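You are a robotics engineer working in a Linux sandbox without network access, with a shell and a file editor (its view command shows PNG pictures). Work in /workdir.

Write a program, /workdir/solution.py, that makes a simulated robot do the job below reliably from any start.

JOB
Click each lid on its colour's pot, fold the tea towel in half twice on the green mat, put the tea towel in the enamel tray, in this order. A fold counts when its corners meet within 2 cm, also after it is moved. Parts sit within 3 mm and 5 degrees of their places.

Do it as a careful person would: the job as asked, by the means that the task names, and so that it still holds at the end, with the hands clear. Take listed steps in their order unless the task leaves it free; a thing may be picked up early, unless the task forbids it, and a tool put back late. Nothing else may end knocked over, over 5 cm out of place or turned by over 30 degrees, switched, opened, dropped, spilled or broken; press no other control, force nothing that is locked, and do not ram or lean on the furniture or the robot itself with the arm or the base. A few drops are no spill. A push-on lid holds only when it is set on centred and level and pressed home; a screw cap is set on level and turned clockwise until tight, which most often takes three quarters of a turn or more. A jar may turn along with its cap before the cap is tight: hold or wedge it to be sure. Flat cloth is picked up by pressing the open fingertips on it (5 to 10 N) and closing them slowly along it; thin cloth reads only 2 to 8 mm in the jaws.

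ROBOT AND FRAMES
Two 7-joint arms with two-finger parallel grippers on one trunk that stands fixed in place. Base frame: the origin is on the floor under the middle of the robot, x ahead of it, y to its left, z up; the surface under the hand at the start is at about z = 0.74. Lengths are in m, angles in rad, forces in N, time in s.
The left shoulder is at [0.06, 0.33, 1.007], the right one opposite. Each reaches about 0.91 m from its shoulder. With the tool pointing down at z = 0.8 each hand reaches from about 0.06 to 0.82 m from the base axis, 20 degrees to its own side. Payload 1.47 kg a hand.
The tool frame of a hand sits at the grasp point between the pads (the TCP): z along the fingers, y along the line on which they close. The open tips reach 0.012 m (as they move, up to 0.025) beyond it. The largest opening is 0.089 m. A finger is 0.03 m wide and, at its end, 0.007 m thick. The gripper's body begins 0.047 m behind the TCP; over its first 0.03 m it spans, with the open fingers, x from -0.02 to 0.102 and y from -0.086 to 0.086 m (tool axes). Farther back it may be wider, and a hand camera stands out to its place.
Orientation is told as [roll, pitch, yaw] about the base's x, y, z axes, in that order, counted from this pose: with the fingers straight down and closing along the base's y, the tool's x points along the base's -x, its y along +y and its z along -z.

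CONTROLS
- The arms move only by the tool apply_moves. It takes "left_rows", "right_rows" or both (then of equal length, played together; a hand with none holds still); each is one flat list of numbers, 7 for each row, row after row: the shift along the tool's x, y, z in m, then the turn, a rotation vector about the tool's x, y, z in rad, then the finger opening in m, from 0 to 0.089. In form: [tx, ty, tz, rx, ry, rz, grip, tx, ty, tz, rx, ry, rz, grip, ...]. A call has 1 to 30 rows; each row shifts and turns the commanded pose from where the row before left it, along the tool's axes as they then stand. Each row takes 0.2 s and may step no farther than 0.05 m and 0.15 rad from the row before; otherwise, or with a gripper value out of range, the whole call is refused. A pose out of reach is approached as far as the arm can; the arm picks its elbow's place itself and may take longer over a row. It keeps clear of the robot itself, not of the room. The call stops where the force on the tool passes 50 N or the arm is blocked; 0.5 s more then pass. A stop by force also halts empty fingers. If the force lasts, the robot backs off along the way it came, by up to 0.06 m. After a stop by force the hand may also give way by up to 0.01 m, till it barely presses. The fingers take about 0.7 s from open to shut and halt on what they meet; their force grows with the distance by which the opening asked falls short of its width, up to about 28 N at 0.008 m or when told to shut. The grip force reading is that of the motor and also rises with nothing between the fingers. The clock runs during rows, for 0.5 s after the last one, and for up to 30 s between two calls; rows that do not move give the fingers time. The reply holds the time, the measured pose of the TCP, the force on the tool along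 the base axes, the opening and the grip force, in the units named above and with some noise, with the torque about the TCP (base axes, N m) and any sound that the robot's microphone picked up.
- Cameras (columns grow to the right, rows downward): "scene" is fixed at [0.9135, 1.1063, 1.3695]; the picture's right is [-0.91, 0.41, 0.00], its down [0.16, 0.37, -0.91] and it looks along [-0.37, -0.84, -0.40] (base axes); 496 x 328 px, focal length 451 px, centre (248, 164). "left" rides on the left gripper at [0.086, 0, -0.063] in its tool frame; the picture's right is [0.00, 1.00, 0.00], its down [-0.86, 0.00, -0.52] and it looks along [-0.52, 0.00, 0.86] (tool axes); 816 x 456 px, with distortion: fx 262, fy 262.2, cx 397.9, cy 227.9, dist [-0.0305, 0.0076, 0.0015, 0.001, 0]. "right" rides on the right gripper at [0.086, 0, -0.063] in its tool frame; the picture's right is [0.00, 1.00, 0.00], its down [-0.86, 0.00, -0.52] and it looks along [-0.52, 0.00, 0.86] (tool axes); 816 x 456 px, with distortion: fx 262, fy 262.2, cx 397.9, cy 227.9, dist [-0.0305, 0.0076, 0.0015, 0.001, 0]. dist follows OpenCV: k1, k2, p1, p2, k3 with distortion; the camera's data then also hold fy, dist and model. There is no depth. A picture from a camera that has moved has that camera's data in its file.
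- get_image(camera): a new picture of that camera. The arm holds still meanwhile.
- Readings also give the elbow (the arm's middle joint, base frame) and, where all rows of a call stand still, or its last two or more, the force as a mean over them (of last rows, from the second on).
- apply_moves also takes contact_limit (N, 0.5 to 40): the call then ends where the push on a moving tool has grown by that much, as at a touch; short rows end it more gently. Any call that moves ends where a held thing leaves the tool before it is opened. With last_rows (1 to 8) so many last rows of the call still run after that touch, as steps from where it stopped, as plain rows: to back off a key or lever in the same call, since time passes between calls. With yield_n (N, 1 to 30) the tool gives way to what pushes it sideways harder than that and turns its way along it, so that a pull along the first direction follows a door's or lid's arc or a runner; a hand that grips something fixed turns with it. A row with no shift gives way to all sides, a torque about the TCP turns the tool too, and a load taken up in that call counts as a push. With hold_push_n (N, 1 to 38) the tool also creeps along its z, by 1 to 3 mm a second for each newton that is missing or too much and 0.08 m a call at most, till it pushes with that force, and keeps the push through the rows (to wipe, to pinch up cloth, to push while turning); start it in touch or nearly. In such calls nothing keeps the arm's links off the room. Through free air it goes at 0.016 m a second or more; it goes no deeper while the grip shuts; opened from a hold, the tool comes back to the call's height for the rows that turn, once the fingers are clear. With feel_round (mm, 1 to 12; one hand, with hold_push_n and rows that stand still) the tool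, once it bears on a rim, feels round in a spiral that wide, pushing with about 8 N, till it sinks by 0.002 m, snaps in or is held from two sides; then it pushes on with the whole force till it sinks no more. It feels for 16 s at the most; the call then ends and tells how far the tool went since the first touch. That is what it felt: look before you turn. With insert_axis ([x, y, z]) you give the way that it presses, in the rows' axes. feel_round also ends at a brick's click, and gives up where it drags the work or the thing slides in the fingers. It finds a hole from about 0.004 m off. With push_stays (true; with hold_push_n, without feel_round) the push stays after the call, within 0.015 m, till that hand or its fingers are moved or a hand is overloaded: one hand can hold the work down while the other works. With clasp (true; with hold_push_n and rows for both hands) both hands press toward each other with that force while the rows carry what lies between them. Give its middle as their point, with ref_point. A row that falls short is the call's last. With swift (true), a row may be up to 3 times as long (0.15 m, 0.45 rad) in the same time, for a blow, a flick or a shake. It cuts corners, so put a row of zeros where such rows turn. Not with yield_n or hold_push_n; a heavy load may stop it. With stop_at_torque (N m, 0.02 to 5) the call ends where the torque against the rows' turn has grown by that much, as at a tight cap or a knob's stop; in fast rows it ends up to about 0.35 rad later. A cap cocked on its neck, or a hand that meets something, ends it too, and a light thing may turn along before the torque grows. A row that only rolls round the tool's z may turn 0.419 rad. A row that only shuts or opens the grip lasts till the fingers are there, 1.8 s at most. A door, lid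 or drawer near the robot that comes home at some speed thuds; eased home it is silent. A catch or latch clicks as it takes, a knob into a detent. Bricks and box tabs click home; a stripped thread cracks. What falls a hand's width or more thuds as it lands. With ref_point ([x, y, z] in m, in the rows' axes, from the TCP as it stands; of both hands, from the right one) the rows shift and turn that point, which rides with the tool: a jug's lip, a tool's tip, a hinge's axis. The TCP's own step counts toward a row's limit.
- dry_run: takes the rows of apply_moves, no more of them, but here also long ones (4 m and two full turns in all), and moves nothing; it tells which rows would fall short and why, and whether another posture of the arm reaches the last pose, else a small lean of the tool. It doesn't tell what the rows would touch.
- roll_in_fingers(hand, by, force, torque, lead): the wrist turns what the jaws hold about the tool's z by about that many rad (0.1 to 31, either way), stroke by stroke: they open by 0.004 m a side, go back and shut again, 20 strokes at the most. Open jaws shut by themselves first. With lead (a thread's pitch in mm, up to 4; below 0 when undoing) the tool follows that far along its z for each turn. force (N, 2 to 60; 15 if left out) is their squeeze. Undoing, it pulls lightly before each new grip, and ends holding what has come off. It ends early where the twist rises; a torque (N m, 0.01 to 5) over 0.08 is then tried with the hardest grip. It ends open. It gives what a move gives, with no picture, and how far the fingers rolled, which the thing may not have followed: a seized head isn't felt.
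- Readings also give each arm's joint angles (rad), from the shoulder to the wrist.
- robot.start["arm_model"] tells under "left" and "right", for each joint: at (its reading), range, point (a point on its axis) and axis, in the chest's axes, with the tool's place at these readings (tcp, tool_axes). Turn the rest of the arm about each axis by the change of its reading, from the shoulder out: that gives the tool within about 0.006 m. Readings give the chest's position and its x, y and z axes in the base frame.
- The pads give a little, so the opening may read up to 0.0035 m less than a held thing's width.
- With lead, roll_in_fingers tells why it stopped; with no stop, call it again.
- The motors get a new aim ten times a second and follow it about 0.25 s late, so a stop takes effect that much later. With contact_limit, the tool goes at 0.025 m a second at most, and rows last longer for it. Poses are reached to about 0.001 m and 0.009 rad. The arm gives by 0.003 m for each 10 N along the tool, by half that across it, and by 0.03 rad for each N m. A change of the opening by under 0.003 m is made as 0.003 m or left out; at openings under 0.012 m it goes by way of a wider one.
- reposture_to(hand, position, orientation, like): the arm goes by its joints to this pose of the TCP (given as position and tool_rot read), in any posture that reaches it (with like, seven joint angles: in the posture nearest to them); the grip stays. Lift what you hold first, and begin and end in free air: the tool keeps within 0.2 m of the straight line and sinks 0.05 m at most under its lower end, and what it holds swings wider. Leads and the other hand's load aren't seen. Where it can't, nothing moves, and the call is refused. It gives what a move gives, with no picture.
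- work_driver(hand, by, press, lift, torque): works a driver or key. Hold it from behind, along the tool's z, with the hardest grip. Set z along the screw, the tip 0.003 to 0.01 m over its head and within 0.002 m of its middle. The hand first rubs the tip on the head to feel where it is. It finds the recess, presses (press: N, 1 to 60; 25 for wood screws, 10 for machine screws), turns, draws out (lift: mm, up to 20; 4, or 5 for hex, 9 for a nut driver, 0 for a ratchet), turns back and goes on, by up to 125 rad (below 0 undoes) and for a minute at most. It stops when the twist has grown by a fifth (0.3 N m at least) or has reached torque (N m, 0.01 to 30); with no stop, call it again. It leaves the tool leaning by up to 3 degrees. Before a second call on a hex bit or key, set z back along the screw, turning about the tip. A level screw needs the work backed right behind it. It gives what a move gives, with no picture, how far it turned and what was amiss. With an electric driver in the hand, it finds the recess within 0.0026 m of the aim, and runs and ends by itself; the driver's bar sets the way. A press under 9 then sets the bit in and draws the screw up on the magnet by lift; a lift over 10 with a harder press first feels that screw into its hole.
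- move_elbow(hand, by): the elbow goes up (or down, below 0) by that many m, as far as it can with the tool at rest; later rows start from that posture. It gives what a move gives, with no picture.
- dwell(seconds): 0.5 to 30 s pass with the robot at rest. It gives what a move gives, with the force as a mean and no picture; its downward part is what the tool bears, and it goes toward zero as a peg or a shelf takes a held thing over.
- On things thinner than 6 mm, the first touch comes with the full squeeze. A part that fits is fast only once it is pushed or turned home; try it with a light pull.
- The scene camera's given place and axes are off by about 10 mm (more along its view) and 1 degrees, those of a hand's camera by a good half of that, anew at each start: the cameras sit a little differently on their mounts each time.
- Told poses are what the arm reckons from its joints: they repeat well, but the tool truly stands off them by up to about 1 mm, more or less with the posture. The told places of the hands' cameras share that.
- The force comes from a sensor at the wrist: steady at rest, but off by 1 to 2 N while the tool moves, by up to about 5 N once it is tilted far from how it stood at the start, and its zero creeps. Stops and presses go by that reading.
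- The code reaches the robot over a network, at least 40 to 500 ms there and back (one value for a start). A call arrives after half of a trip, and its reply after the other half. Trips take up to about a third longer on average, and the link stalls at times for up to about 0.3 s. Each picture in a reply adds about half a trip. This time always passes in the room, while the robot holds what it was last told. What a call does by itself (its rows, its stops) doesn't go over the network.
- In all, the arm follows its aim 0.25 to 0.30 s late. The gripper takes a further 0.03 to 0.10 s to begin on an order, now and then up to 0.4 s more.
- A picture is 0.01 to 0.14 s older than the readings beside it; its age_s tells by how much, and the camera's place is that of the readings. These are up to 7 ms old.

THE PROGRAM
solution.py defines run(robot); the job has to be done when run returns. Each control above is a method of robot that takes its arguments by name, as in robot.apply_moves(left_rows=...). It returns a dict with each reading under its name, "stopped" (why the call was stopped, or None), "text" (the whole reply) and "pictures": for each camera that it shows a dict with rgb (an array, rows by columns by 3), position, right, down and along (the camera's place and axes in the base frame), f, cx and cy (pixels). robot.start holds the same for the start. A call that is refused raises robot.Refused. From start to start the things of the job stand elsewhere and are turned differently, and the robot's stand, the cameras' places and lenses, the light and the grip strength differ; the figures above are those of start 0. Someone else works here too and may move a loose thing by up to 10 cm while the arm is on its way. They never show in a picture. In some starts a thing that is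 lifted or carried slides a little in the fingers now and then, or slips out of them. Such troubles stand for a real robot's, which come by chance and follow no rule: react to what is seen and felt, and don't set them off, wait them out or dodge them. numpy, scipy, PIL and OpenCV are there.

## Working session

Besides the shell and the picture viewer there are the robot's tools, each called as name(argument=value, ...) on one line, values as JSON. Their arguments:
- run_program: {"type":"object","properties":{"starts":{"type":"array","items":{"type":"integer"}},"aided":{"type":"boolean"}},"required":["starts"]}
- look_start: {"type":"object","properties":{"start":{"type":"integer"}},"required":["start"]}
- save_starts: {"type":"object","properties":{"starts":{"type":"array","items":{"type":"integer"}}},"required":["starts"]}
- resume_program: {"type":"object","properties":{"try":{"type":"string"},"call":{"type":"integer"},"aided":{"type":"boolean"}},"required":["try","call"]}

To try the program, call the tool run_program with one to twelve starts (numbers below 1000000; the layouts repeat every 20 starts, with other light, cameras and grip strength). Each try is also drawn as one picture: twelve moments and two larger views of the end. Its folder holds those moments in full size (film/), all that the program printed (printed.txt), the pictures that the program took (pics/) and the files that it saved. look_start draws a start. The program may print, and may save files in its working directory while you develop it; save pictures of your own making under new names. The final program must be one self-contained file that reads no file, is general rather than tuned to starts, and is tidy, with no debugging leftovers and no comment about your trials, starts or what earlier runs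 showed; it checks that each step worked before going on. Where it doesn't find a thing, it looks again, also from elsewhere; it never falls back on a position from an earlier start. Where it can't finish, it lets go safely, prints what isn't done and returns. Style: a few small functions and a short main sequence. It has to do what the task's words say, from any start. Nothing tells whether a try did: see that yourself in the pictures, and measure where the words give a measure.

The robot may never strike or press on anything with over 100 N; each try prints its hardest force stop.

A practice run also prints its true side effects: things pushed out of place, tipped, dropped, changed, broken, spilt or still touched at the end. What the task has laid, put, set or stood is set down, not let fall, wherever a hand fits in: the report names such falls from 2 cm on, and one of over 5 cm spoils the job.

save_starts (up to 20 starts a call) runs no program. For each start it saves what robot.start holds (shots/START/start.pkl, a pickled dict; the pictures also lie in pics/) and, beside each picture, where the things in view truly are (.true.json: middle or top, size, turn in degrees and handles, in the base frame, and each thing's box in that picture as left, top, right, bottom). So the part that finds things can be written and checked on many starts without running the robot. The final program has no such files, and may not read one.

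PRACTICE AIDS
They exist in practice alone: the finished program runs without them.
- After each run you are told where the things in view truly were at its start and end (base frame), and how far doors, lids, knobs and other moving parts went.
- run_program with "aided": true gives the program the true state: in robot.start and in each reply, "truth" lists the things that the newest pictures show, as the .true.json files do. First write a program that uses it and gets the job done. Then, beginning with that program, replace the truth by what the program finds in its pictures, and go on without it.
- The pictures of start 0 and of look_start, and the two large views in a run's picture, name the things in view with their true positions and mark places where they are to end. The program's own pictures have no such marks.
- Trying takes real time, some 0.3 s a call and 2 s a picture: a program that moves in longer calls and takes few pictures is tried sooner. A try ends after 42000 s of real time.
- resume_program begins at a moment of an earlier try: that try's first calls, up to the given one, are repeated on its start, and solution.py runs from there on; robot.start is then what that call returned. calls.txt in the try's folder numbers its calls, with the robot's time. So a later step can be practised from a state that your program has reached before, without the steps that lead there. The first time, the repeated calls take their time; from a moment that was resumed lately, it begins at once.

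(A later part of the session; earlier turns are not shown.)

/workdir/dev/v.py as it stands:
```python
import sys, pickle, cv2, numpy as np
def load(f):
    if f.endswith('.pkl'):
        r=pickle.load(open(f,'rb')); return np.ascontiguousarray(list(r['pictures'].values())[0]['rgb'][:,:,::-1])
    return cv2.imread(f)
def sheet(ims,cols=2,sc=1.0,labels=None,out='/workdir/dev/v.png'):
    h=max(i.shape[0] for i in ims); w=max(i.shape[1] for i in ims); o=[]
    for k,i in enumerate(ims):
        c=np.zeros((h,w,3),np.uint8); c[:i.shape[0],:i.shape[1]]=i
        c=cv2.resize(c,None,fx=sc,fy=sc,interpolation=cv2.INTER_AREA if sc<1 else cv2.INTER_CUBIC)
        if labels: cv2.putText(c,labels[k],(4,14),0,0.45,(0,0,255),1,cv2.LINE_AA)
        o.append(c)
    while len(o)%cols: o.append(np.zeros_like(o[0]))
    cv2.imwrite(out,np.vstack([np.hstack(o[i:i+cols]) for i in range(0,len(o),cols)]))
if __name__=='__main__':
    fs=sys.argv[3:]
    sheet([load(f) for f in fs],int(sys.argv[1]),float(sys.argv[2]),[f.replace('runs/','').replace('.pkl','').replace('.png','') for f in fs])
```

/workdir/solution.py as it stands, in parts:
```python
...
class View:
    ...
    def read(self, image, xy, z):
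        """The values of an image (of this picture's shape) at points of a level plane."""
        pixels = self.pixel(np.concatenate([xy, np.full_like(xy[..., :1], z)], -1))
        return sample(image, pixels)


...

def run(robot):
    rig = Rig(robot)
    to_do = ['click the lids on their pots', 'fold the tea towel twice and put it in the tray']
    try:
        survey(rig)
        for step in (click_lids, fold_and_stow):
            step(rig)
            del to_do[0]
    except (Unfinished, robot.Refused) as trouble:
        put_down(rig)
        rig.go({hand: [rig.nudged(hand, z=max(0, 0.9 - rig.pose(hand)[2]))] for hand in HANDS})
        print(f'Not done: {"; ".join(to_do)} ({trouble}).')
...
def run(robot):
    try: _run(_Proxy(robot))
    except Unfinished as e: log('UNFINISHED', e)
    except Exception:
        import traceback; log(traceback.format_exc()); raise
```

View /workdir/dev/v1.png

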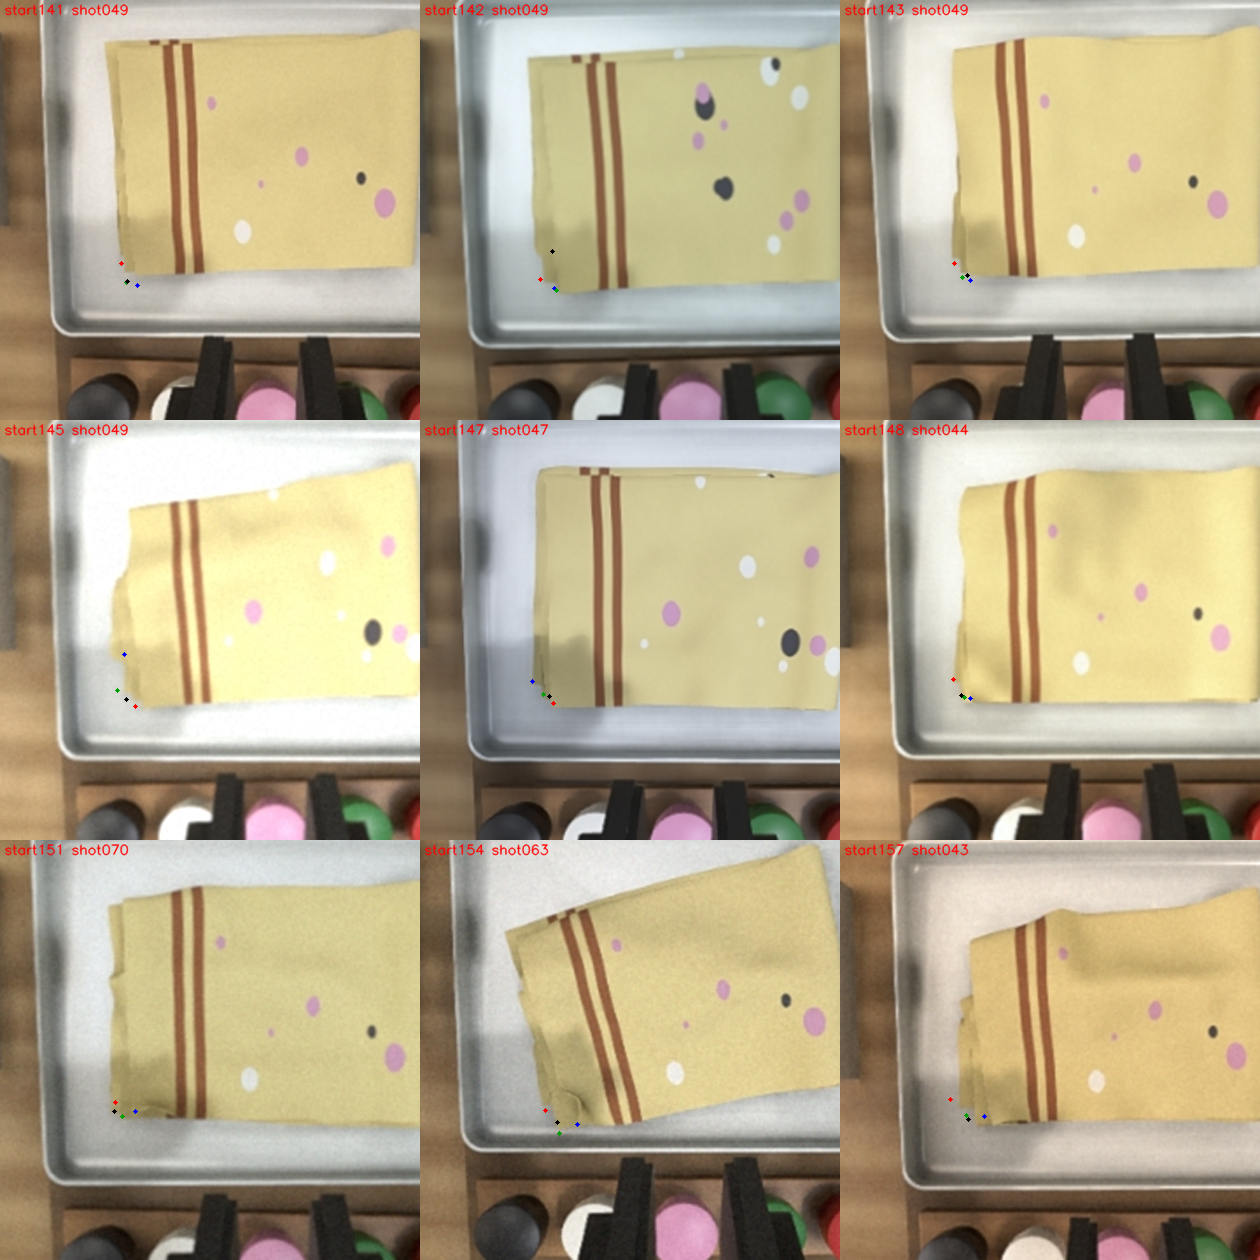

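View /workdir/dev/v.png

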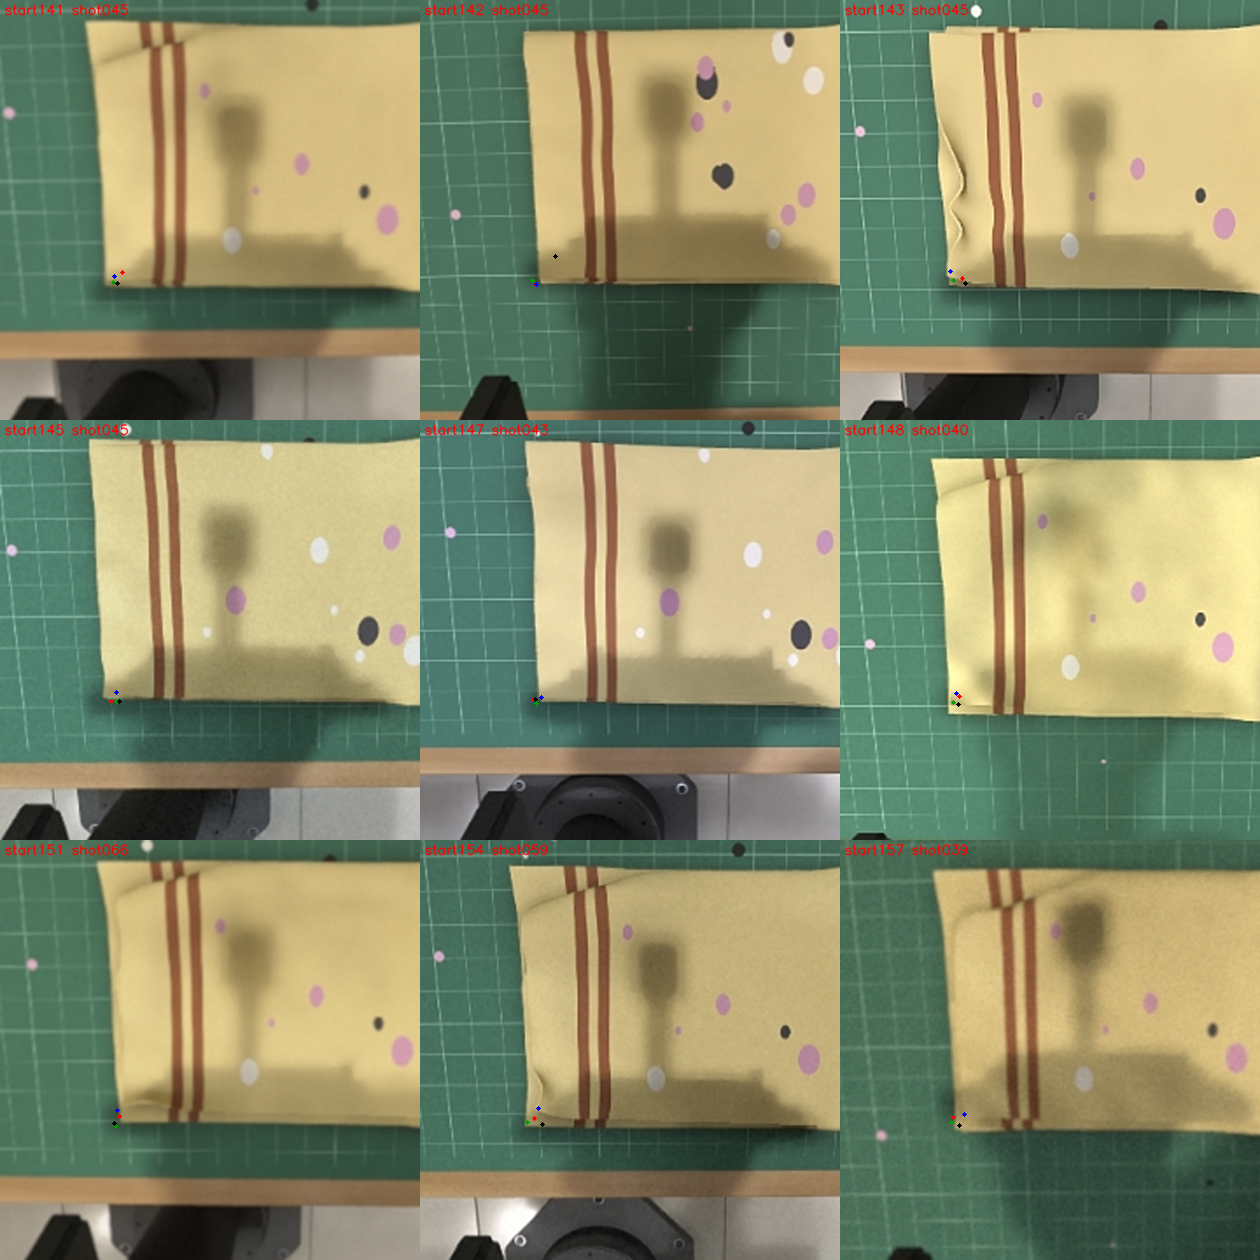

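```bash
cd /workdir; ls runs | sed 's/_start.*//' | uniq | tr '\n' ' '; echo; ls -t dev/*.py | head -60 | tr '\n' ' '; echo; for d in $(ls -d runs/0[3-7]*_start* | awk -F_ '!s[$1]++'); do echo -n "$d: "; grep -hE "^> " $d/log.txt 2>/dev/null | awk '{print $2}' | awk '!s[$1]++' | tr '\n' ' ' | cut -c1-130 | tr '\n' ' '; grep -ohE " d \[[0-9, ]*\]" $d/log.txt 2>/dev/null | tail -1; echo; done | grep -v '^$'
```

```text
002 003 004 005 006 007 008 009 010 011 012 013 014 015 016 017 018 019 020 021 022 023 024 025 026 027 028 029 030 031 032 033 034 035 036 037 038 039 040 041 042 043 044 045 046 047 048 049 050 051 052 053 054 055 056 057 058 059 060 061 062 063 064 065 066 067 068 069 070 071 072 073 074 075 076 
dev/crop.py dev/dsum.py dev/var1.py dev/wrap.py dev/y1.py dev/y_var.py dev/ed.py dev/boot.py dev/reach.py dev/l0.py dev/x5.py dev/x3_base.py dev/x4.py dev/x3.py dev/e_base.py dev/x1.py dev/k1.py dev/rounds.py dev/m_a.py dev/x_base.py dev/p0.py dev/lidsum.py dev/l7.py dev/m_lids.py dev/l6.py dev/l5.py dev/l4.py dev/l3.py dev/l2.py dev/l1.py dev/fake.py dev/t_pack.py dev/swap.py dev/t_zoom.py dev/m_towel.py dev/t_pair.py dev/e10.py dev/e9.py dev/e8.py dev/e7.py dev/cal0.py dev/lib2.py dev/e6.py dev/vis3.py dev/lib1.py dev/sl.py dev/e5.py dev/t_tow2.py dev/t_tow.py dev/t_lid.py dev/vis2.py dev/t_col.py dev/e4.py dev/t_z.py dev/t_cal.py dev/vis.py dev/e3.py dev/v.py dev/e2.py dev/kin.py 
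runs/030_start17:  d [57, 20, 59, 52, 77, 36]
runs/031_start17:  d [18, 101, 38, 101, 85, 30]
runs/032_start17:  d [4, 35, 12, 27, 29, 10]
runs/033_start17:  d [4, 37, 39, 4, 6, 35]
runs/034_start17:  d [6, 8, 436, 438, 442, 432]
runs/035_start17:  d [5, 47, 16, 41, 46, 15]
runs/036_start17:  d [47, 44, 15, 12, 58, 34]
runs/037_start17:  d [5, 19, 361, 375, 377, 359]
runs/038_start17:  d [280, 273, 45, 47, 309, 248]
runs/039_start17:  d [6, 11, 307, 316, 318, 305]
runs/040_start17:  d [17, 9, 17, 22, 10, 31]
runs/041_start17:  d [14, 6, 11, 17, 7, 23]
runs/042_start17:  d [16, 3, 5, 17, 6, 18]
runs/043_start17:  d [18, 11, 5, 31, 13, 21]
runs/044_start17:  d [3, 9, 15, 9, 9, 17]
runs/045_start17:  d [17, 17, 50, 16, 33, 33]
runs/046_start17:  d [20, 12, 77, 74, 68, 84]
runs/047_start17:  d [5, 17, 11, 29, 28, 13]
runs/048_start17:  d [22, 50, 41, 11, 32, 50]
runs/049_start17:  d [265, 66, 81, 172, 119, 237]
runs/050_start17:  d [5, 16, 12, 28, 28, 13]
runs/051_start17:  d [2, 94, 178, 85, 85, 178]
runs/052_start17:  d [6, 13, 29, 28, 32, 26]
runs/053_start17:  d [12, 14, 23, 16, 15, 29]
runs/054_start17: 
runs/055_start17: 
runs/056_start17: 
runs/057_start17:  d [43, 34, 71, 12, 38, 39]
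runs/058_start17:  d [2, 8, 264, 267, 267, 264]
runs/059_start104: calibrate look_for_set true_up look_closely fit_round roomy_yaw pick_lid seat_lid press_lid set_lid_down  
runs/060_start17:  d [5, 39, 46, 6, 11, 42]
runs/061_start17:  d [3, 33, 49, 21, 22, 47]
runs/062_start17:  d [23, 4, 22, 8, 24, 12]
runs/063_start17:  d [38, 39, 64, 12, 31, 46]
runs/064_start17:  d [18, 6, 18, 16, 17, 11]
runs/065_start17:  d [8, 7, 114, 109, 107, 116]
runs/066_start17:  d [17, 4, 25, 20, 21, 22]
runs/067_start121: calibrate lies_flat best_pair drag_out pinch_tips lay_out smoothed fold_first   d [13, 24, 23, 34, 31, 25]
runs/068_start17:  d [27, 19, 101, 64, 85, 79]
runs/069_start17:  d [6, 7, 436, 437, 441, 431]
runs/070_start17:  d [6, 6, 347, 340, 343, 343]
runs/071_start17:  d [5, 7, 13, 22, 21, 15]
runs/072_start17:  d [9, 5, 118, 109, 119, 108]
runs/073_start17:  d [7, 6, 7, 14, 13, 10]
runs/074_start17: find_edge folded fit_box fold_second slide_to_edge take_overhang top_layer_end find_tray hand_over lower_into   d [9, 10, 9, 21, 16, 16]
runs/075_start17: folded slide_to_edge take_overhang top_layer_end find_tray hand_over lower_into   d [8, 5, 22, 31, 27, 27]
runs/076_start140: calibrate click_lids look_for_set fit_lid pick_lid seat_lid press_lid look_for_edge spread best_pair drag_out pinch_tips lay_out s  d [256, 296, 421, 390, 528, 448]
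```

```bash
cd /workdir; cat dev/rounds.py; cat dev/p0.py
```

```text
import sys
exec(open('/workdir/dev/p0.py').read())
def rounds(d):
    L=open('/workdir/runs/%s/log.txt'%d).read().split('\n'); out=[]; on=False
    for l in L:
        if l.startswith('mat ') and not out: on+=1
        if l.startswith(('< spread','L FLAT','UNFIN')): break
        m=re.search(r'shot(\d+)_right',l)
        if on>1 and m: out.append([int(m.group(1)),''])
        elif on and out and l[:2] in('> ','< '):
            w=l.split()
            if w[1]=='lay_out': out[-1][1]+=('L'+w[-1]) if l[0]=='>' else ('' if w[2]=='True' else 'x')
            elif l[0]=='>' and w[1] in('drag_out','smooth'): out[-1][1]+=w[1][0].upper()
            elif l[0]=='<' and w[1]=='pinch_tips' and w[2]!='True': out[-1][1]+='m'
    return out
if __name__=='__main__':
    ims=[];labs=[]
    for d in sys.argv[3:]:
        mat=rig_of(d)[2]
        for n,act in rounds(d):
            v,C=shot(d,n); o=towel_outline(v,mat,MAT_HALF+0.1,TABLE+0.003,mat)
            c=(o.max(0)+o.min(0))/2 if len(o) else mat; half=np.array([0.22,0.29]); cell=float(sys.argv[2])
            im=plan(v,c,half,TABLE+0.003,cell,[] if C is None else [(p,k) for p,k in zip(C,COL)])
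            if len(o):
                f=tips(o,v); p=best_pair(o,f)
                for t in f:
                    i=(c+half-t.place)/cell; cv2.circle(im,(int(i[1]),int(i[0])),7,(255,255,255) if p and any(t is q for q in p.values()) else (0,0,0),1)
                    if t.clean>0.3: j=i-t.long_edge*0.05/cell; cv2.line(im,(int(i[1]),int(i[0])),(int(j[1]),int(j[0])),(255,0,255),1)
            ims.append(im); labs.append('%s/%d %s %.2f'%(d.split('start')[1],n,act,area(o)/LONG/SHORT if len(o) else 0))
    sheet(ims,int(sys.argv[1]),1.0,labs)
exec(open('/workdir/dev/l0.py').read())
import re
from v import sheet
def rig_of(rundir):
    L = open('/workdir/runs/%s/log.txt' % rundir).read(); x = np.array(re.findall(r'\nmat \[([^\]]*)\]', L)[-1].split(), float)
    m = re.findall(r"\ncast .*?\[(.*?)\].*?\[(.*?)\]", L)
    cast = dict(zip(HANDS, [np.array(c.split(','), float) for c in m[-1]])) if m else {'left': np.array([0.04, -0.02]), 'right': np.array([0.0, 0.0])}
    return {'left': x[:6], 'right': x[6:12]}, cast, x[12:14]
def shot(d, n, base=None):
    f = glob.glob('/workdir/runs/%s/shot%03d_*.pkl' % (d, n))[0]; h = f.split('_')[-1][:-4]
    r = pickle.load(open(f, 'rb')); mount, cast, mat = rig_of(base or d)
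    T = [x for x in r.get('truth') or [] if x['name'] == 'tea towel']
    return View(r['pictures'][h], mount[h], cast[h]), (np.array(T[0]['own_corners']) if T else None)
def plan(view, centre, half, z, cell=0.0005, marks=()):
    cells = grid(np.array(centre) - half, np.array(centre) + half, cell)
    im = view.read(view.rgb, cells, z)[::-1, ::-1, ::-1].clip(0, 255).astype(np.uint8).copy()
    for p, col in marks:
        i = (np.array(centre) + half - p[:2]) / cell
        cv2.circle(im, (int(round(i[1])), int(round(i[0]))), 2, col, -1)
    return im
COL = [(0, 0, 255), (255, 0, 0), (255, 255, 0), (255, 0, 255)]   # c0 red, c1 blue, c2 cyan, c3 magenta
```

```bash
cd /workdir; for n in 044 053 060 062 064 066 068; do echo "=== $n"; python3 - <<E
import re,glob
s=open(glob.glob('runs/${n}_start17/solution.py')[0]).read()
s=s[:s.index('TRACE =')]
i=s.rindex('def run(robot)')
print(s[i:][:1500])
E
grep -hE "^[A-Z]" runs/${n}_start17/log.txt | cut -c1-140 | head -8; done
```

```text
=== 044
def run(robot):
    rig = boot(robot, '017_start17')
    W, way = np.array([0.4508, -0.2125]), 1.5747
    L, S, O = (0.25, 0.25), 0.128, 0.076
    both(rig, pair(W, way - 0.4, 0.3, 0.92, L), pair(W, way, S, 0.82, L), swift=True, grip=O)
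    both(rig, pair(W, way, S, 0.767, L), step=0.03)
    close_pressed(rig, HANDS, O, 0.02, 8); corners(rig, 'pinched')
    rig.go({h: [rig.pose(h) + [0, 0, 0.004, 0, 0, 0]] for h in HANDS})
    rig.fingers(HANDS, [0.014, 0.006]); corners(rig, 'shut'); rig.view('left')
    both(rig, pair(W, way, S, 0.83, L)); corners(rig, 'lifted'); rig.view('left')
    lay = way - 0.45; d = towards(lay); E = np.array([0.5, rig.mat[1] + 0.17]); M = (0.35, 0.35)
    both(rig, pair(W, way - 0.15, S, 0.9, M), pair(W, lay, S, 1.0, M), pair(E - 0.23 * d, lay, S, 1.0, M)); wait(rig, 'left', 3); lengths(rig, 'hang', d); rig.view('left')
    L = (0.25, 0.25)
    both(rig, *[pair(E - b * d, lay, S, TABLE + h, l) for b, h, l in ((0.22, 0.232, M), (0.19, 0.222, M), (0.172, 0.195, M))], step=0.012); lengths(rig, 'touch', d); rig.view('left')
    both(rig, *[pair(E - b * d, lay, S, TABLE + h, l) for b, h, l in ((0.035, 0.06, L), (0.01, 0.04, L))], step=0.025); lengths(rig, 'land', d); rig.view('left')
    both(rig, pair(E, lay, S, TABLE + 0.037, L), step=0.01); lengths(rig, 'land2', d)
    rig.fingers(HANDS, [0.028]); lengths(rig, 'opened', d)
    both(rig, pair(E + 0.01 * d, lay, S, 0.8, L), step=0.015); lengths(rig, 'released', d); rig.view('left')
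    both(rig, pair(E, l
C pinched [[-136, 199, 3], [-127, -177, 1], [-121, -183, 1], [-131, 197, 1]] max 382
C shut [[-138, 194, 2], [-123, -168, 2], [-115, -180, 1], [-129, 196, 2]] max 376
C lifted [[-137, 175, 2], [-123, -145, 2], [-114, -157, 1], [-128, 177, 2]] max 334
L hang along [0.0, 17.0, 22.0, 25.0] side [0.0, 2.0, -1.0, 5.0] z [36.0, 41.0, 56.0, 71.0] max 43 top 1.008 c0 [ 0.34  -0.211]
L touch along [0.0, 2.0, 3.0, -1.0] side [0.0, 1.0, -0.0, 4.0] z [1.0, 3.0, 2.0, 7.0] max 8 top 0.944 c0 [ 0.353 -0.185]
L land along [0.0, 4.0, 1.0, -9.0] side [0.0, 1.0, -4.0, -2.0] z [1.0, 3.0, 4.0, 5.0] max 12 top 0.785 c0 [ 0.352 -0.184]
L land2 along [0.0, 3.0, -4.0, -13.0] side [0.0, -1.0, -8.0, -7.0] z [1.0, 2.0, 4.0, 5.0] max 17 top 0.783 c0 [ 0.352 -0.181]
L opened along [0.0, 3.0, -3.0, -13.0] side [0.0, -1.0, -9.0, -7.0] z [1.0, 2.0, 4.0, 5.0] max 17 top 0.779 c0 [ 0.352 -0.181]
=== 053
def run(robot):
    rig = boot(robot, '017_start17'); v = variant(2)
    tray = np.array([0.5, 0.27]); Y = np.array([0, 1.0]); Z = np.zeros(2); T = TABLE + 0.013
    view = rig.view('right'); outline = towel_outline(view, rig.mat, MAT_HALF + 0.1, TABLE + 0.027, rig.mat)
    end, fold = middle_line(outline); d = unit(fold - end); log(v, end, fold, d); lengths(rig, 'start', d)
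    park(rig, 'right'); yaw = heading(d) + PI / 2; lean = -0.42 * d; a = tool_axes(yaw, lean)[:, 2]
    K = np.r_[fold + 0.02 * across(d), TABLE + 0.029]
    rig.go({'left': [tips_at(K - 0.04 * a, yaw, lean)]}, grip=0.03, swift=True); rig.view('left')
    rig.go({'left': [tips_at(K + 0.021 * a, yaw, lean)]}, step=0.015); lengths(rig, 'down', d); rig.view('left')
    rig.fingers(['left'], [0.022, 0.014, 0.006]); lengths(rig, 'shut', d); rig.view('left'); p = K[:2]
    rig.go({'left': [at('left', p - 0.02 * d, TABLE + 0.07, yaw, 0.7 * lean)] + [at('left', p - b * d, TABLE + h, yaw, Z) for b, h in ((0.12, 0.17), (0.17, 0.28))]}, step=0.04); hung(rig, 'hang', d); rig.view('left')
    Y0 = tray + [0.012, -0.1]
    rig.go({'left': [at('left', Y0 - 0.05 * Y, T + 0.27, PI, Z)]}, step=0.04); wait(rig, 'left', 2); L = hung(rig, 'over', Y)
    if L.max() > 0.26: return
    k = L[0] - 0.224
    def path(*steps, step):
        rig.go({'left': [at('left', Y0 + s * Y, T + h + k, PI, Z) for s, h in steps]}, step=step)
    path((-0.045, 0.232), (0.03, 0.209), step=0.02); hung(rig, 'trail', Y)
    path((0.012, 0.188), step
L start along [0.0, 3.0, -4.0, -13.0] side [0.0, -1.0, -8.0, -7.0] z [1.0, 2.0, 4.0, 5.0] max 17 top 0.77 c0 [ 0.352 -0.181]
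L down along [0.0, 3.0, -4.0, -13.0] side [0.0, -1.0, -8.0, -7.0] z [1.0, 2.0, 4.0, 5.0] max 17 top 0.77 c0 [ 0.352 -0.181]
L shut along [0.0, 3.0, -9.0, -29.0] side [0.0, -1.0, -8.0, -5.0] z [1.0, 2.0, 4.0, 5.0] max 32 top 0.773 c0 [ 0.352 -0.181]
H hang below [228.0, 230.0, 216.0, 198.0] ahead [-21.0, -23.0, -21.0, -22.0] side [77.0, 76.0, 64.0, 57.0]
H over below [230.0, 234.0, 216.0, 198.0] ahead [30.0, 23.0, -3.0, -7.0] side [70.0, 68.0, 63.0, 56.0]
H trail below [214.0, 214.0, 209.0, 195.0] ahead [-27.0, -38.0, -25.0, -17.0] side [83.0, 79.0, 69.0, 63.0]
H touch below [193.0, 193.0, 190.0, 188.0] ahead [-12.0, -23.0, -11.0, 1.0] side [86.0, 81.0, 72.0, 60.0]
L touch along [0.0, 11.0, -2.0, -13.0] side [0.0, -5.0, -14.0, -26.0] z [14.0, 14.0, 17.0, 19.0] max 32 top 0.945 c0 [0.426 0.17 ]
=== 060
def run(robot):
    rig = boot(robot, '017_start17'); v = variant(2)
    W, Y, Z, O = np.array([0.4508, -0.2125]), np.array([0, 1.0]), np.zeros(2), 0.076
    park(rig, 'right')
    come_down(rig, {'left': at('left', W, 0.768, PI, Z)}, O)
    close_pressed(rig, ['left'], O, 0.02, 8); corners(rig, 'pinched', 'left'); rig.view('left')
    rig.go({'left': [rig.pose('left') + [0, 0, 0.004, 0, 0, 0]]})
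    rig.fingers(['left'], [0.014, 0.006]); corners(rig, 'shut', 'left'); rig.view('left')
    P = hold_at('left', np.array([0.47, -0.16]), Y, TABLE, PI)
    rig.go({'left': [at('left', W, 0.83, PI, Z), P(-0.03, 0.18), P(-0.03, 0.26)]}); wait(rig, 'left', 2); L = hung(rig, 'hang', Y); rig.view('left')
    if L.max() > 0.255 or L[2] > L[:2].min(): return
    for dh, back in ((0.008, 0.03), (0.015, 0.03), (0.008, 0.042)):
        m = knock(rig, 'left', P, Y, L[:2].min() - dh, back, '%.3f %.3f' % (dh, back), verbose=True)
        if back < 0.04: rig.go({'left': [P(0.03, 0.18), P(-0.03, 0.26)]}); hung(rig, 'hang', Y)

C pinched [[-79, 209, 3], [-75, -174, 2], [-68, -187, 1], [-74, 205, 1]] max 396
C shut [[-77, 207, 3], [-78, -164, 1], [-66, -188, 1], [-73, 204, 1]] max 395
H hang below [232.0, 232.0, 231.0, 197.0] ahead [11.0, -5.0, -16.0, -15.0] side [64.0, 62.0, 64.0, 67.0] max 43
H 0.008 0.030 trail below [232.0, 232.0, 231.0, 197.0] ahead [14.0, -3.0, -14.0, -14.0] side [61.0, 60.0, 63.0, 67.0] max 45
H 0.008 0.030 back below [223.0, 223.0, 223.0, 197.0] ahead [-7.0, -23.0, -30.0, -23.0] side [67.0, 63.0, 62.0, 67.0] max 30
L 0.008 0.030 touch along [0.0, 16.0, 26.0, 9.0] side [0.0, -8.0, -6.0, -1.0] z [1.0, 1.0, 1.0, 17.0] max 26 top 0.947 c0 [ 0.403 -0.17 ]
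L 0.008 0.030 mid along [0.0, 6.0, 20.0, 22.0] side [0.0, -10.0, -10.0, -4.0] z [1.0, 1.0, 1.0, 10.0] max 24 top 0.845 c0 [ 0.401 -0.185]
H 0.008 0.030 mid below [100.0, 100.0, 100.0, 91.0] ahead [-115.0, -121.0, -135.0, -137.0] side [68.0, 58.0, 58.0, 64.0] max 24
=== 062
def run(robot):
    rig = boot(robot, '017_start17')
    W, way, Y = np.array([0.4508, -0.2125]), 1.5747, np.array([0, 1.0])
    L, S, O = (0.25, 0.25), 0.128, 0.076
    both(rig, pair(W, way - 0.4, 0.3, 0.92, L), pair(W, way, S, 0.82, L), swift=True, grip=O)
    both(rig, pair(W, way, S, 0.767, L), step=0.03)
    close_pressed(rig, HANDS, O, 0.02, 8); corners(rig, 'pinched'); rig.view('left')
    both(rig, pair(W, way, S, 0.772, L), pair(W, way, S, 0.82, L), grip=0.025, step=0.02); corners(rig, 'ridge'); rig.view('left')
    both(rig, pair(W, way, 0.35, 0.9, L), swift=True)
    park(rig, 'right'); lean = np.array([0.3, 0])
    rig.go({'left': [at('left', W, 0.82, PI, lean)]}, swift=True, grip=0.036); rig.view('left')
    rig.go({'left': [at('left', W, 0.774, PI, lean)]}, step=0.02)
    rig.fingers(['left'], [0.024, 0.014, 0.006]); corners(rig, 'shut', 'left'); rig.view('left')
    origin = np.array([0.47, -0.12]); P = hold_at('left', origin, Y, TABLE, PI, lean)
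    rig.go({'left': [at('left', W, 0.83, PI, lean), P(-0.07, 0.2)]})
    if not land(rig, P, origin, Y, 'mat'): return
    rig.fingers(['left'], [0.028, 0.05]); wait(rig, 'left', 3); lengths(rig, 'opened', Y); rig.view('left')
    here = rig.pose('left'); up = np.array([0, 0, 1.0, 0, 0, 0])
    rig.go({'left': [here - 0.007 * up]})
    step = np.array([0, 0, 0.002]) @ tool_axes(here[3], here[4:])
    rig.play({'left': [[0, 0, 0, 0, 0, 0, g] for g in (0.04, 0.033)] + [[*step, 0, 0, 0, g] for g in (0.027, 0.021, 0.015)]
C pinched [[-136, 199, 3], [-123, -177, 2], [-117, -186, 1], [-132, 196, 1]] max 385
C ridge [[-128, 208, 3], [-123, -174, 2], [-115, -184, 1], [-124, 204, 1]] max 392
C shut [[-70, 202, 3], [-65, -163, 2], [-57, -175, 1], [-64, 202, 1]] max 377
H mat hang below [229.0, 238.0, 207.0, 195.0] ahead [16.0, 3.0, -8.0, -12.0] side [63.0, 51.0, 60.0, 49.0] max 46
L mat hang along [0.0, 13.0, 24.0, 28.0] side [0.0, -12.0, -3.0, -14.0] z [25.0, 16.0, 47.0, 59.0] max 46 top 1.0 c0 [ 0.4   -0.175]
L mat flat along [0.0, 16.0, -12.0, -21.0] side [0.0, -20.0, -12.0, -15.0] z [1.0, 1.0, 4.0, 6.0] max 37 top 0.866 c0 [ 0.39  -0.098]
H mat flat below [119.0, 119.0, 116.0, 114.0] ahead [-139.0, -155.0, -127.0, -118.0] side [73.0, 53.0, 61.0, 58.0] max 37
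L mat up along [0.0, 20.0, 6.0, 11.0] side [0.0, -19.0, -12.0, -22.0] z [1.0, 1.0, 8.0, 20.0] max 31 top 0.96 c0 [ 0.39  -0.098]
=== 064
def run(robot):
    rig = boot(robot, '017_start17')
    W, way = np.array([0.4548, -0.2125]), 1.605; d = towards(way)
    L, S, O = (0.25, 0.25), 0.128, 0.076
    both(rig, pair(W, way - 0.4, 0.3, 0.92, L), pair(W, way, S, 0.82, L), swift=True, grip=O); state(rig, 'strip', d)
    both(rig, pair(W, way, S, 0.767, L), step=0.03)
    close_pressed(rig, HANDS, O, 0.02, 8); state(rig, 'pinched', d)
    both(rig, pair(W, way, S, 0.771, L)); rig.fingers(HANDS, [0.014, 0.006]); state(rig, 'shut', d)
    origin, d = np.array([0.46, -0.17]), np.array([0, 1.0])
    P = lambda s, h: pair(origin + s * d, PI / 2, S, TABLE + h, L)
    both(rig, pair(W, way, S, 0.83, L), P(-0.045, 0.2))
    for n, how in enumerate(('direct', 'flat')):
        r = land3(rig, P, origin, d, '%d %s' % (n, how), how)
        if not r: return
        if n < 1: both(rig, P(0.03, 0.22), step=0.045)
    s, k = r
    both(rig, P(s + 0.018, 0.07 + k), P(s + 0.028, 0.04), step=0.02); state(rig, 'down', d)
    rig.fingers(HANDS, [0.028]); both(rig, P(s + 0.028, 0.085), step=0.015); state(rig, 'released', d)
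    both(rig, pair(origin + s * d, PI / 2, 0.35, 0.9, L), swift=True); rig.view('left'); rig.view('right')

L strip back [-236, -232, 206, 200] side [16, 12, 24, 29] below [81, 83, 83, 83] max 442 gap 0.076 0.0
L pinched back [-208, -205, 176, 169] side [25, 21, 24, 30] below [26, 28, 28, 28] max 383 gap 0.0187 1.1
L shut back [-203, -200, 172, 165] side [10, 6, 26, 31] below [27, 29, 29, 29] max 376 gap 0.0127 20.9
L 0 direct hang back [-24, -14, 15, 20] side [18, 12, 9, 22] below [229, 232, 208, 194] max 56 gap 0.012 18.5
L 0 direct trail back [27, 34, 48, 38] side [29, 19, 13, 26] below [206, 206, 198, 189] max 27 gap 0.012 18.7
L 0 direct touch back [19, 25, 44, 55] side [30, 16, 10, 18] below [189, 189, 189, 187] max 37 gap 0.012 18.3
L 0 direct MID back [127, 127, 145, 139] side [30, 14, 13, 21] below [118, 118, 118, 118] max 24 gap 0.012 18.3
L 1 flat hang back [44, 44, 45, 43] side [26, 20, 12, 23] below [224, 226, 203, 191] max 35 gap 0.012 18.1
=== 066
def run(robot):
    rig = boot(robot, '017_start17'); Y, Z = np.array([0, 1.0]), np.zeros(2); up = np.array([0, 0, 1.0, 0, 0, 0])
    park(rig, 'right'); K = np.array([0.4625, -0.022]); O = 0.064; F = 0.013
    def go(*way, step): rig.go({'left': [at('left', (x, y), TABLE + h, PI, Z) for x, y, h in way]}, step=step)
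    rig.go({'left': [at('left', K, 0.84, PI, Z)]}, swift=True, grip=O); rel(rig, 'start', Y); rig.view('left')
    rig.go({'left': [at('left', K, 0.773, PI, Z)]}, step=0.03)
    close_pressed(rig, ['left'], O, 0.022, 8); rel(rig, 'pinched', Y); rig.view('left')
    rig.go({'left': [rig.pose('left') + 0.003 * up]}); rig.fingers(['left'], [0.014, 0]); rel(rig, 'shut', Y); rig.view('left')
    go((K[0], K[1] + 0.01, 0.06), (K[0] + 0.01, K[1] + 0.06, 0.1), step=0.025); rel(rig, 'lift', Y); state(rig, 'lift', Y); rig.view('left')
    go((0.5, 0.17, 0.1), (0.5, 0.305, F + 0.07), step=0.03); rel(rig, 'in', Y); state(rig, 'in', Y); rig.view('left')
    go((0.5, 0.305, F + 0.058), (0.5, 0.28, F + 0.036), (0.5, 0.3, F + 0.034), step=0.012); rel(rig, 'down', Y); state(rig, 'down', Y); rig.view('left')
    gaps = [0] * 3 + [0.016, 0.022, 0.03]
    for end in (0.04, 0.048, 0.056, 0.064, None):
        sweep(rig, 'left', -Y, gaps, 3.5); rel(rig, 'widened %.3f' % gaps[-1], Y)
        if end: gaps = [gaps[-1], (gaps[-1] + end) / 2, end, end]
    rig.view('left')
    rig.go({'left': [rig.pose('left') + 0.04 * up]}); rel(rig, 'OFF', Y)
    rig.go({'left': [camera_over((0.47, 0.22),
L start along [-8, 9, -3, 3] side [9, 3, -8, -6] z [2, 1, 4, 4] max 18 at [386, -165] gap 0.064 0.1
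L pinched along [-8, 10, -3, 1] side [10, 5, -8, -7] z [2, 1, 4, 5] max 19 at [386, -148] gap 0.0211 4.4
L shut along [-8, 9, -2, -1] side [10, 6, -8, -8] z [1, 1, 4, 5] max 19 at [378, -134] gap 0.0076 25.3
L lift along [-10, 8, -1, 2] side [10, 7, -8, -9] z [1, 1, 4, 5] max 22 at [382, -34] gap 0.006 21.2
L lift back [63, 81, 72, 74] side [99, 96, 81, 80] below [93, 93, 90, 89] max 22 gap 0.006 21.2
L in along [-9, 8, -1, 3] side [11, 10, -8, -11] z [14, 14, 17, 18] max 25 at [408, 219] gap 0.006 21.1
L in back [77, 94, 85, 89] side [104, 103, 85, 82] below [70, 70, 67, 66] max 25 gap 0.006 21.1
L down along [-8, 8, -1, 2] side [11, 9, -9, -12] z [14, 14, 17, 18] max 25 at [410, 193] gap 0.006 21.0
=== 068
def run(robot):
    rig = boot(robot, '017_start17'); rig.grip = dict.fromkeys(HANDS, 0.028)
    rig.go({h: [rig.nudged(h, z=0.03)] for h in HANDS}); park(rig, 'left'); rel(rig, 'start')
    end, edge = to_edge(rig, C4(rig).mean(0)[:2] + [0.075, 0.04])
    edge_grip(rig, end[0] + 0.03, edge)
    if not rig.holds('right'): return
    hand_over(rig, 0.05)
    if rig.holds('left'): into_tray(rig, rig.mat + [0.05, 0.49], 0.03)

L start x [-10, 6, 8, -4] y [8, -3, 3, -9] z [2, 4, 4, 1] max 19 at [386, -165] gaps [0.0281, 0.0276]
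L look x [-10, 6, 8, -4] y [8, -3, 3, -9] z [2, 4, 4, 1] max 19 at [386, -165] gaps [0.0281, 0.0844]
L end [463, -169] turn 0.0 edge -0.5667
L look x [-10, 6, 8, -3] y [7, -2, 3, -8] z [1, 4, 4, 1] max 19 at [311, -564] gaps [0.0281, 0.0844]
L end [302, -488] turn 1.545 edge -0.5727
L look x [-9, 3, -1, 7] y [-3, 3, 5, -6] z [-22, -1, 0, -12] max 25 at [443, -595] gaps [0.0281, 0.0844]
L end [460, -519] turn -1.463 edge -0.5727
L look x [-11, 6, 6, -2] y [4, -1, 2, -6] z [-10, -8, -7, -21] max 18 at [319, -600] gaps [0.0281, 0.0844]
```

```bash
cd /workdir; grep -hE "^[A-Z]" runs/066_start17/log.txt | cut -c1-140 | tail -12; python3 - <<'E'
import glob
s=open(glob.glob('runs/066_start17/solution.py')[0]).read()
s=s[:s.index('TRACE =')]
print(s[s.rindex('def run(robot)'):][1400:])
E
python3 dev/v.py 3 0.55 runs/066_start17/shot*.pkl; for n in 071 072; do grep -hE "^[A-Z]" runs/${n}_start17/log.txt | cut -c1-140 ; done
```

```text
L lift along [-10, 8, -1, 2] side [10, 7, -8, -9] z [1, 1, 4, 5] max 22 at [382, -34] gap 0.006 21.2
L lift back [63, 81, 72, 74] side [99, 96, 81, 80] below [93, 93, 90, 89] max 22 gap 0.006 21.2
L in along [-9, 8, -1, 3] side [11, 10, -8, -11] z [14, 14, 17, 18] max 25 at [408, 219] gap 0.006 21.1
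L in back [77, 94, 85, 89] side [104, 103, 85, 82] below [70, 70, 67, 66] max 25 gap 0.006 21.1
L down along [-8, 8, -1, 2] side [11, 9, -9, -12] z [14, 14, 17, 18] max 25 at [410, 193] gap 0.006 21.0
L down back [97, 113, 104, 107] side [102, 100, 82, 79] below [36, 36, 33, 32] max 25 gap 0.006 21.0
L widened 0.030 along [-9, 8, -1, 2] side [10, 9, -9, -12] z [14, 14, 17, 17] max 24 at [408, 189] gap 0.03 0.5
L widened 0.040 along [-9, 8, -1, 2] side [11, 9, -8, -12] z [14, 14, 17, 17] max 25 at [408, 189] gap 0.04 0.3
L widened 0.048 along [-10, 8, -1, 2] side [11, 10, -8, -11] z [14, 14, 17, 17] max 25 at [408, 188] gap 0.0484 0.6
L widened 0.056 along [-9, 8, -1, 2] side [11, 10, -8, -11] z [14, 14, 17, 17] max 24 at [408, 181] gap 0.0564 0.5
L widened 0.064 along [-10, 7, -1, 2] side [11, 9, -9, -12] z [14, 14, 17, 17] max 26 at [408, 174] gap 0.064 0.8
L OFF along [-9, 8, -1, 2] side [11, 9, -9, -12] z [14, 14, 17, 17] max 25 at [408, 173] gap 0.0636 0.1
 [rig.pose('left') + 0.04 * up]}); rel(rig, 'OFF', Y)
    rig.go({'left': [camera_over((0.47, 0.22), 0.25, PI)]}, grip=OPEN, swift=True); rig.view('left')

L start [[374, 21, 743], [376, -415, 741], [382, -421, 741], [379, 17, 741]]
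L edge -0.5627
L B [423, -153] -1.5884357351391816 158 [[346, -153, 743], [347, -588, 739], [352, -590, 730], [350, -156, 741]]
L CLAMPED [[346, -153, 743], [350, -588, 751], [354, -591, 753], [350, -156, 741]] 0.0032
L turn 0.04 [[346, -153, 743], [351, -575, 797], [356, -580, 799], [350, -156, 741]]
L turn 0.25 [[346, -153, 743], [354, -493, 887], [361, -496, 890], [350, -156, 741]]
L turn 0.5 [[346, -153, 743], [351, -376, 913], [357, -381, 918], [350, -156, 741]]
L turn 0.75 [[346, -152, 743], [354, -257, 867], [359, -266, 878], [350, -156, 741]]
L turn 0.93 [[346, -152, 743], [353, -189, 814], [358, -191, 823], [350, -156, 741]]
L placed x [-5, 1, 7, -2] y [6, -2, -5, 2] z [3, 34, 42, 1] max 43 at [352, -158] gaps [0.0888, 0.0032]
L opened x [-6, 1, 8, -3] y [2, 0, -1, -2] z [3, 27, 36, 1] max 37 at [353, -154] gaps [0.0888, 0.0139]
L FOLDED x [-6, 2, 8, -3] y [-2, 3, 5, -6] z [3, 13, 17, 1] max 22 at [353, -150] gaps [0.0888, 0.0139]
L start x [-6, 2, 8, -3] y [-2, 3, 5, -6] z [3, 13, 17, 1] max 22 at [353, -150] gaps [0.0888, 0.0848]
L end [426, -147] -1.5945972116627818 0.16130929490414353
L pressed x [-6, 1, 7, -2] y [-3, 4, 6, -7] z [2, 2, 4, 1] max 16 at [353, -149] gaps [0.0888, 0.0196]
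L PATTED x [-7, 1, 7, -3] y [-2, 3, 5, -6] z [3, 12, 16, 1] max 21 at [353, -150] gaps [0.0888, 0.0196]
L TURNED x [6, -1, -8, 3] y [3, -3, -5, 6] z [3, 13, 17, 1] max 22 at [573, -127] gaps [0.0888, 0.0856]
L end [495, -133] 1.5960817166075425 0.1627127390346224
L look x [6, -1, -8, 3] y [3, -3, -6, 6] z [3, 13, 17, 1] max 23 at [573, -127] gaps [0.0848, 0.0844]
L shut x [6, -2, -7, 2] y [-1, -2, -2, 4] z [3, 13, 16, 1] max 18 at [574, -110] gaps [0.0132, 0.0844]
L lift x [3, 1, -4, 0] y [-44, 44, 42, -41] z [3, 6, 12, 1] max 88 at [575, -65] gaps [0.0132, 0.0844]
L in x [-3, 6, 2, -5] y [-60, 59, 57, -56] z [3, 24, 30, 1] max 121 at [572, 145] gaps [0.0132, 0.0848]
L down x [-3, 6, 2, -4] y [-59, 59, 58, -57] z [2, 24, 30, 1] max 120 at [571, 145] gaps [0.0132, 0.0844]
L OFF x [-6, 6, 4, -6] y [-60, 55, 55, -50] z [1, 25, 30, 1] max 119 at [574, 128] gaps [0.064, 0.0844]
L END x [-6, 6, 4, -6] y [-60, 55, 55, -50] z [1, 25, 30, 1] max 119 at [574, 128] gaps [0.064, 0.0844]
```

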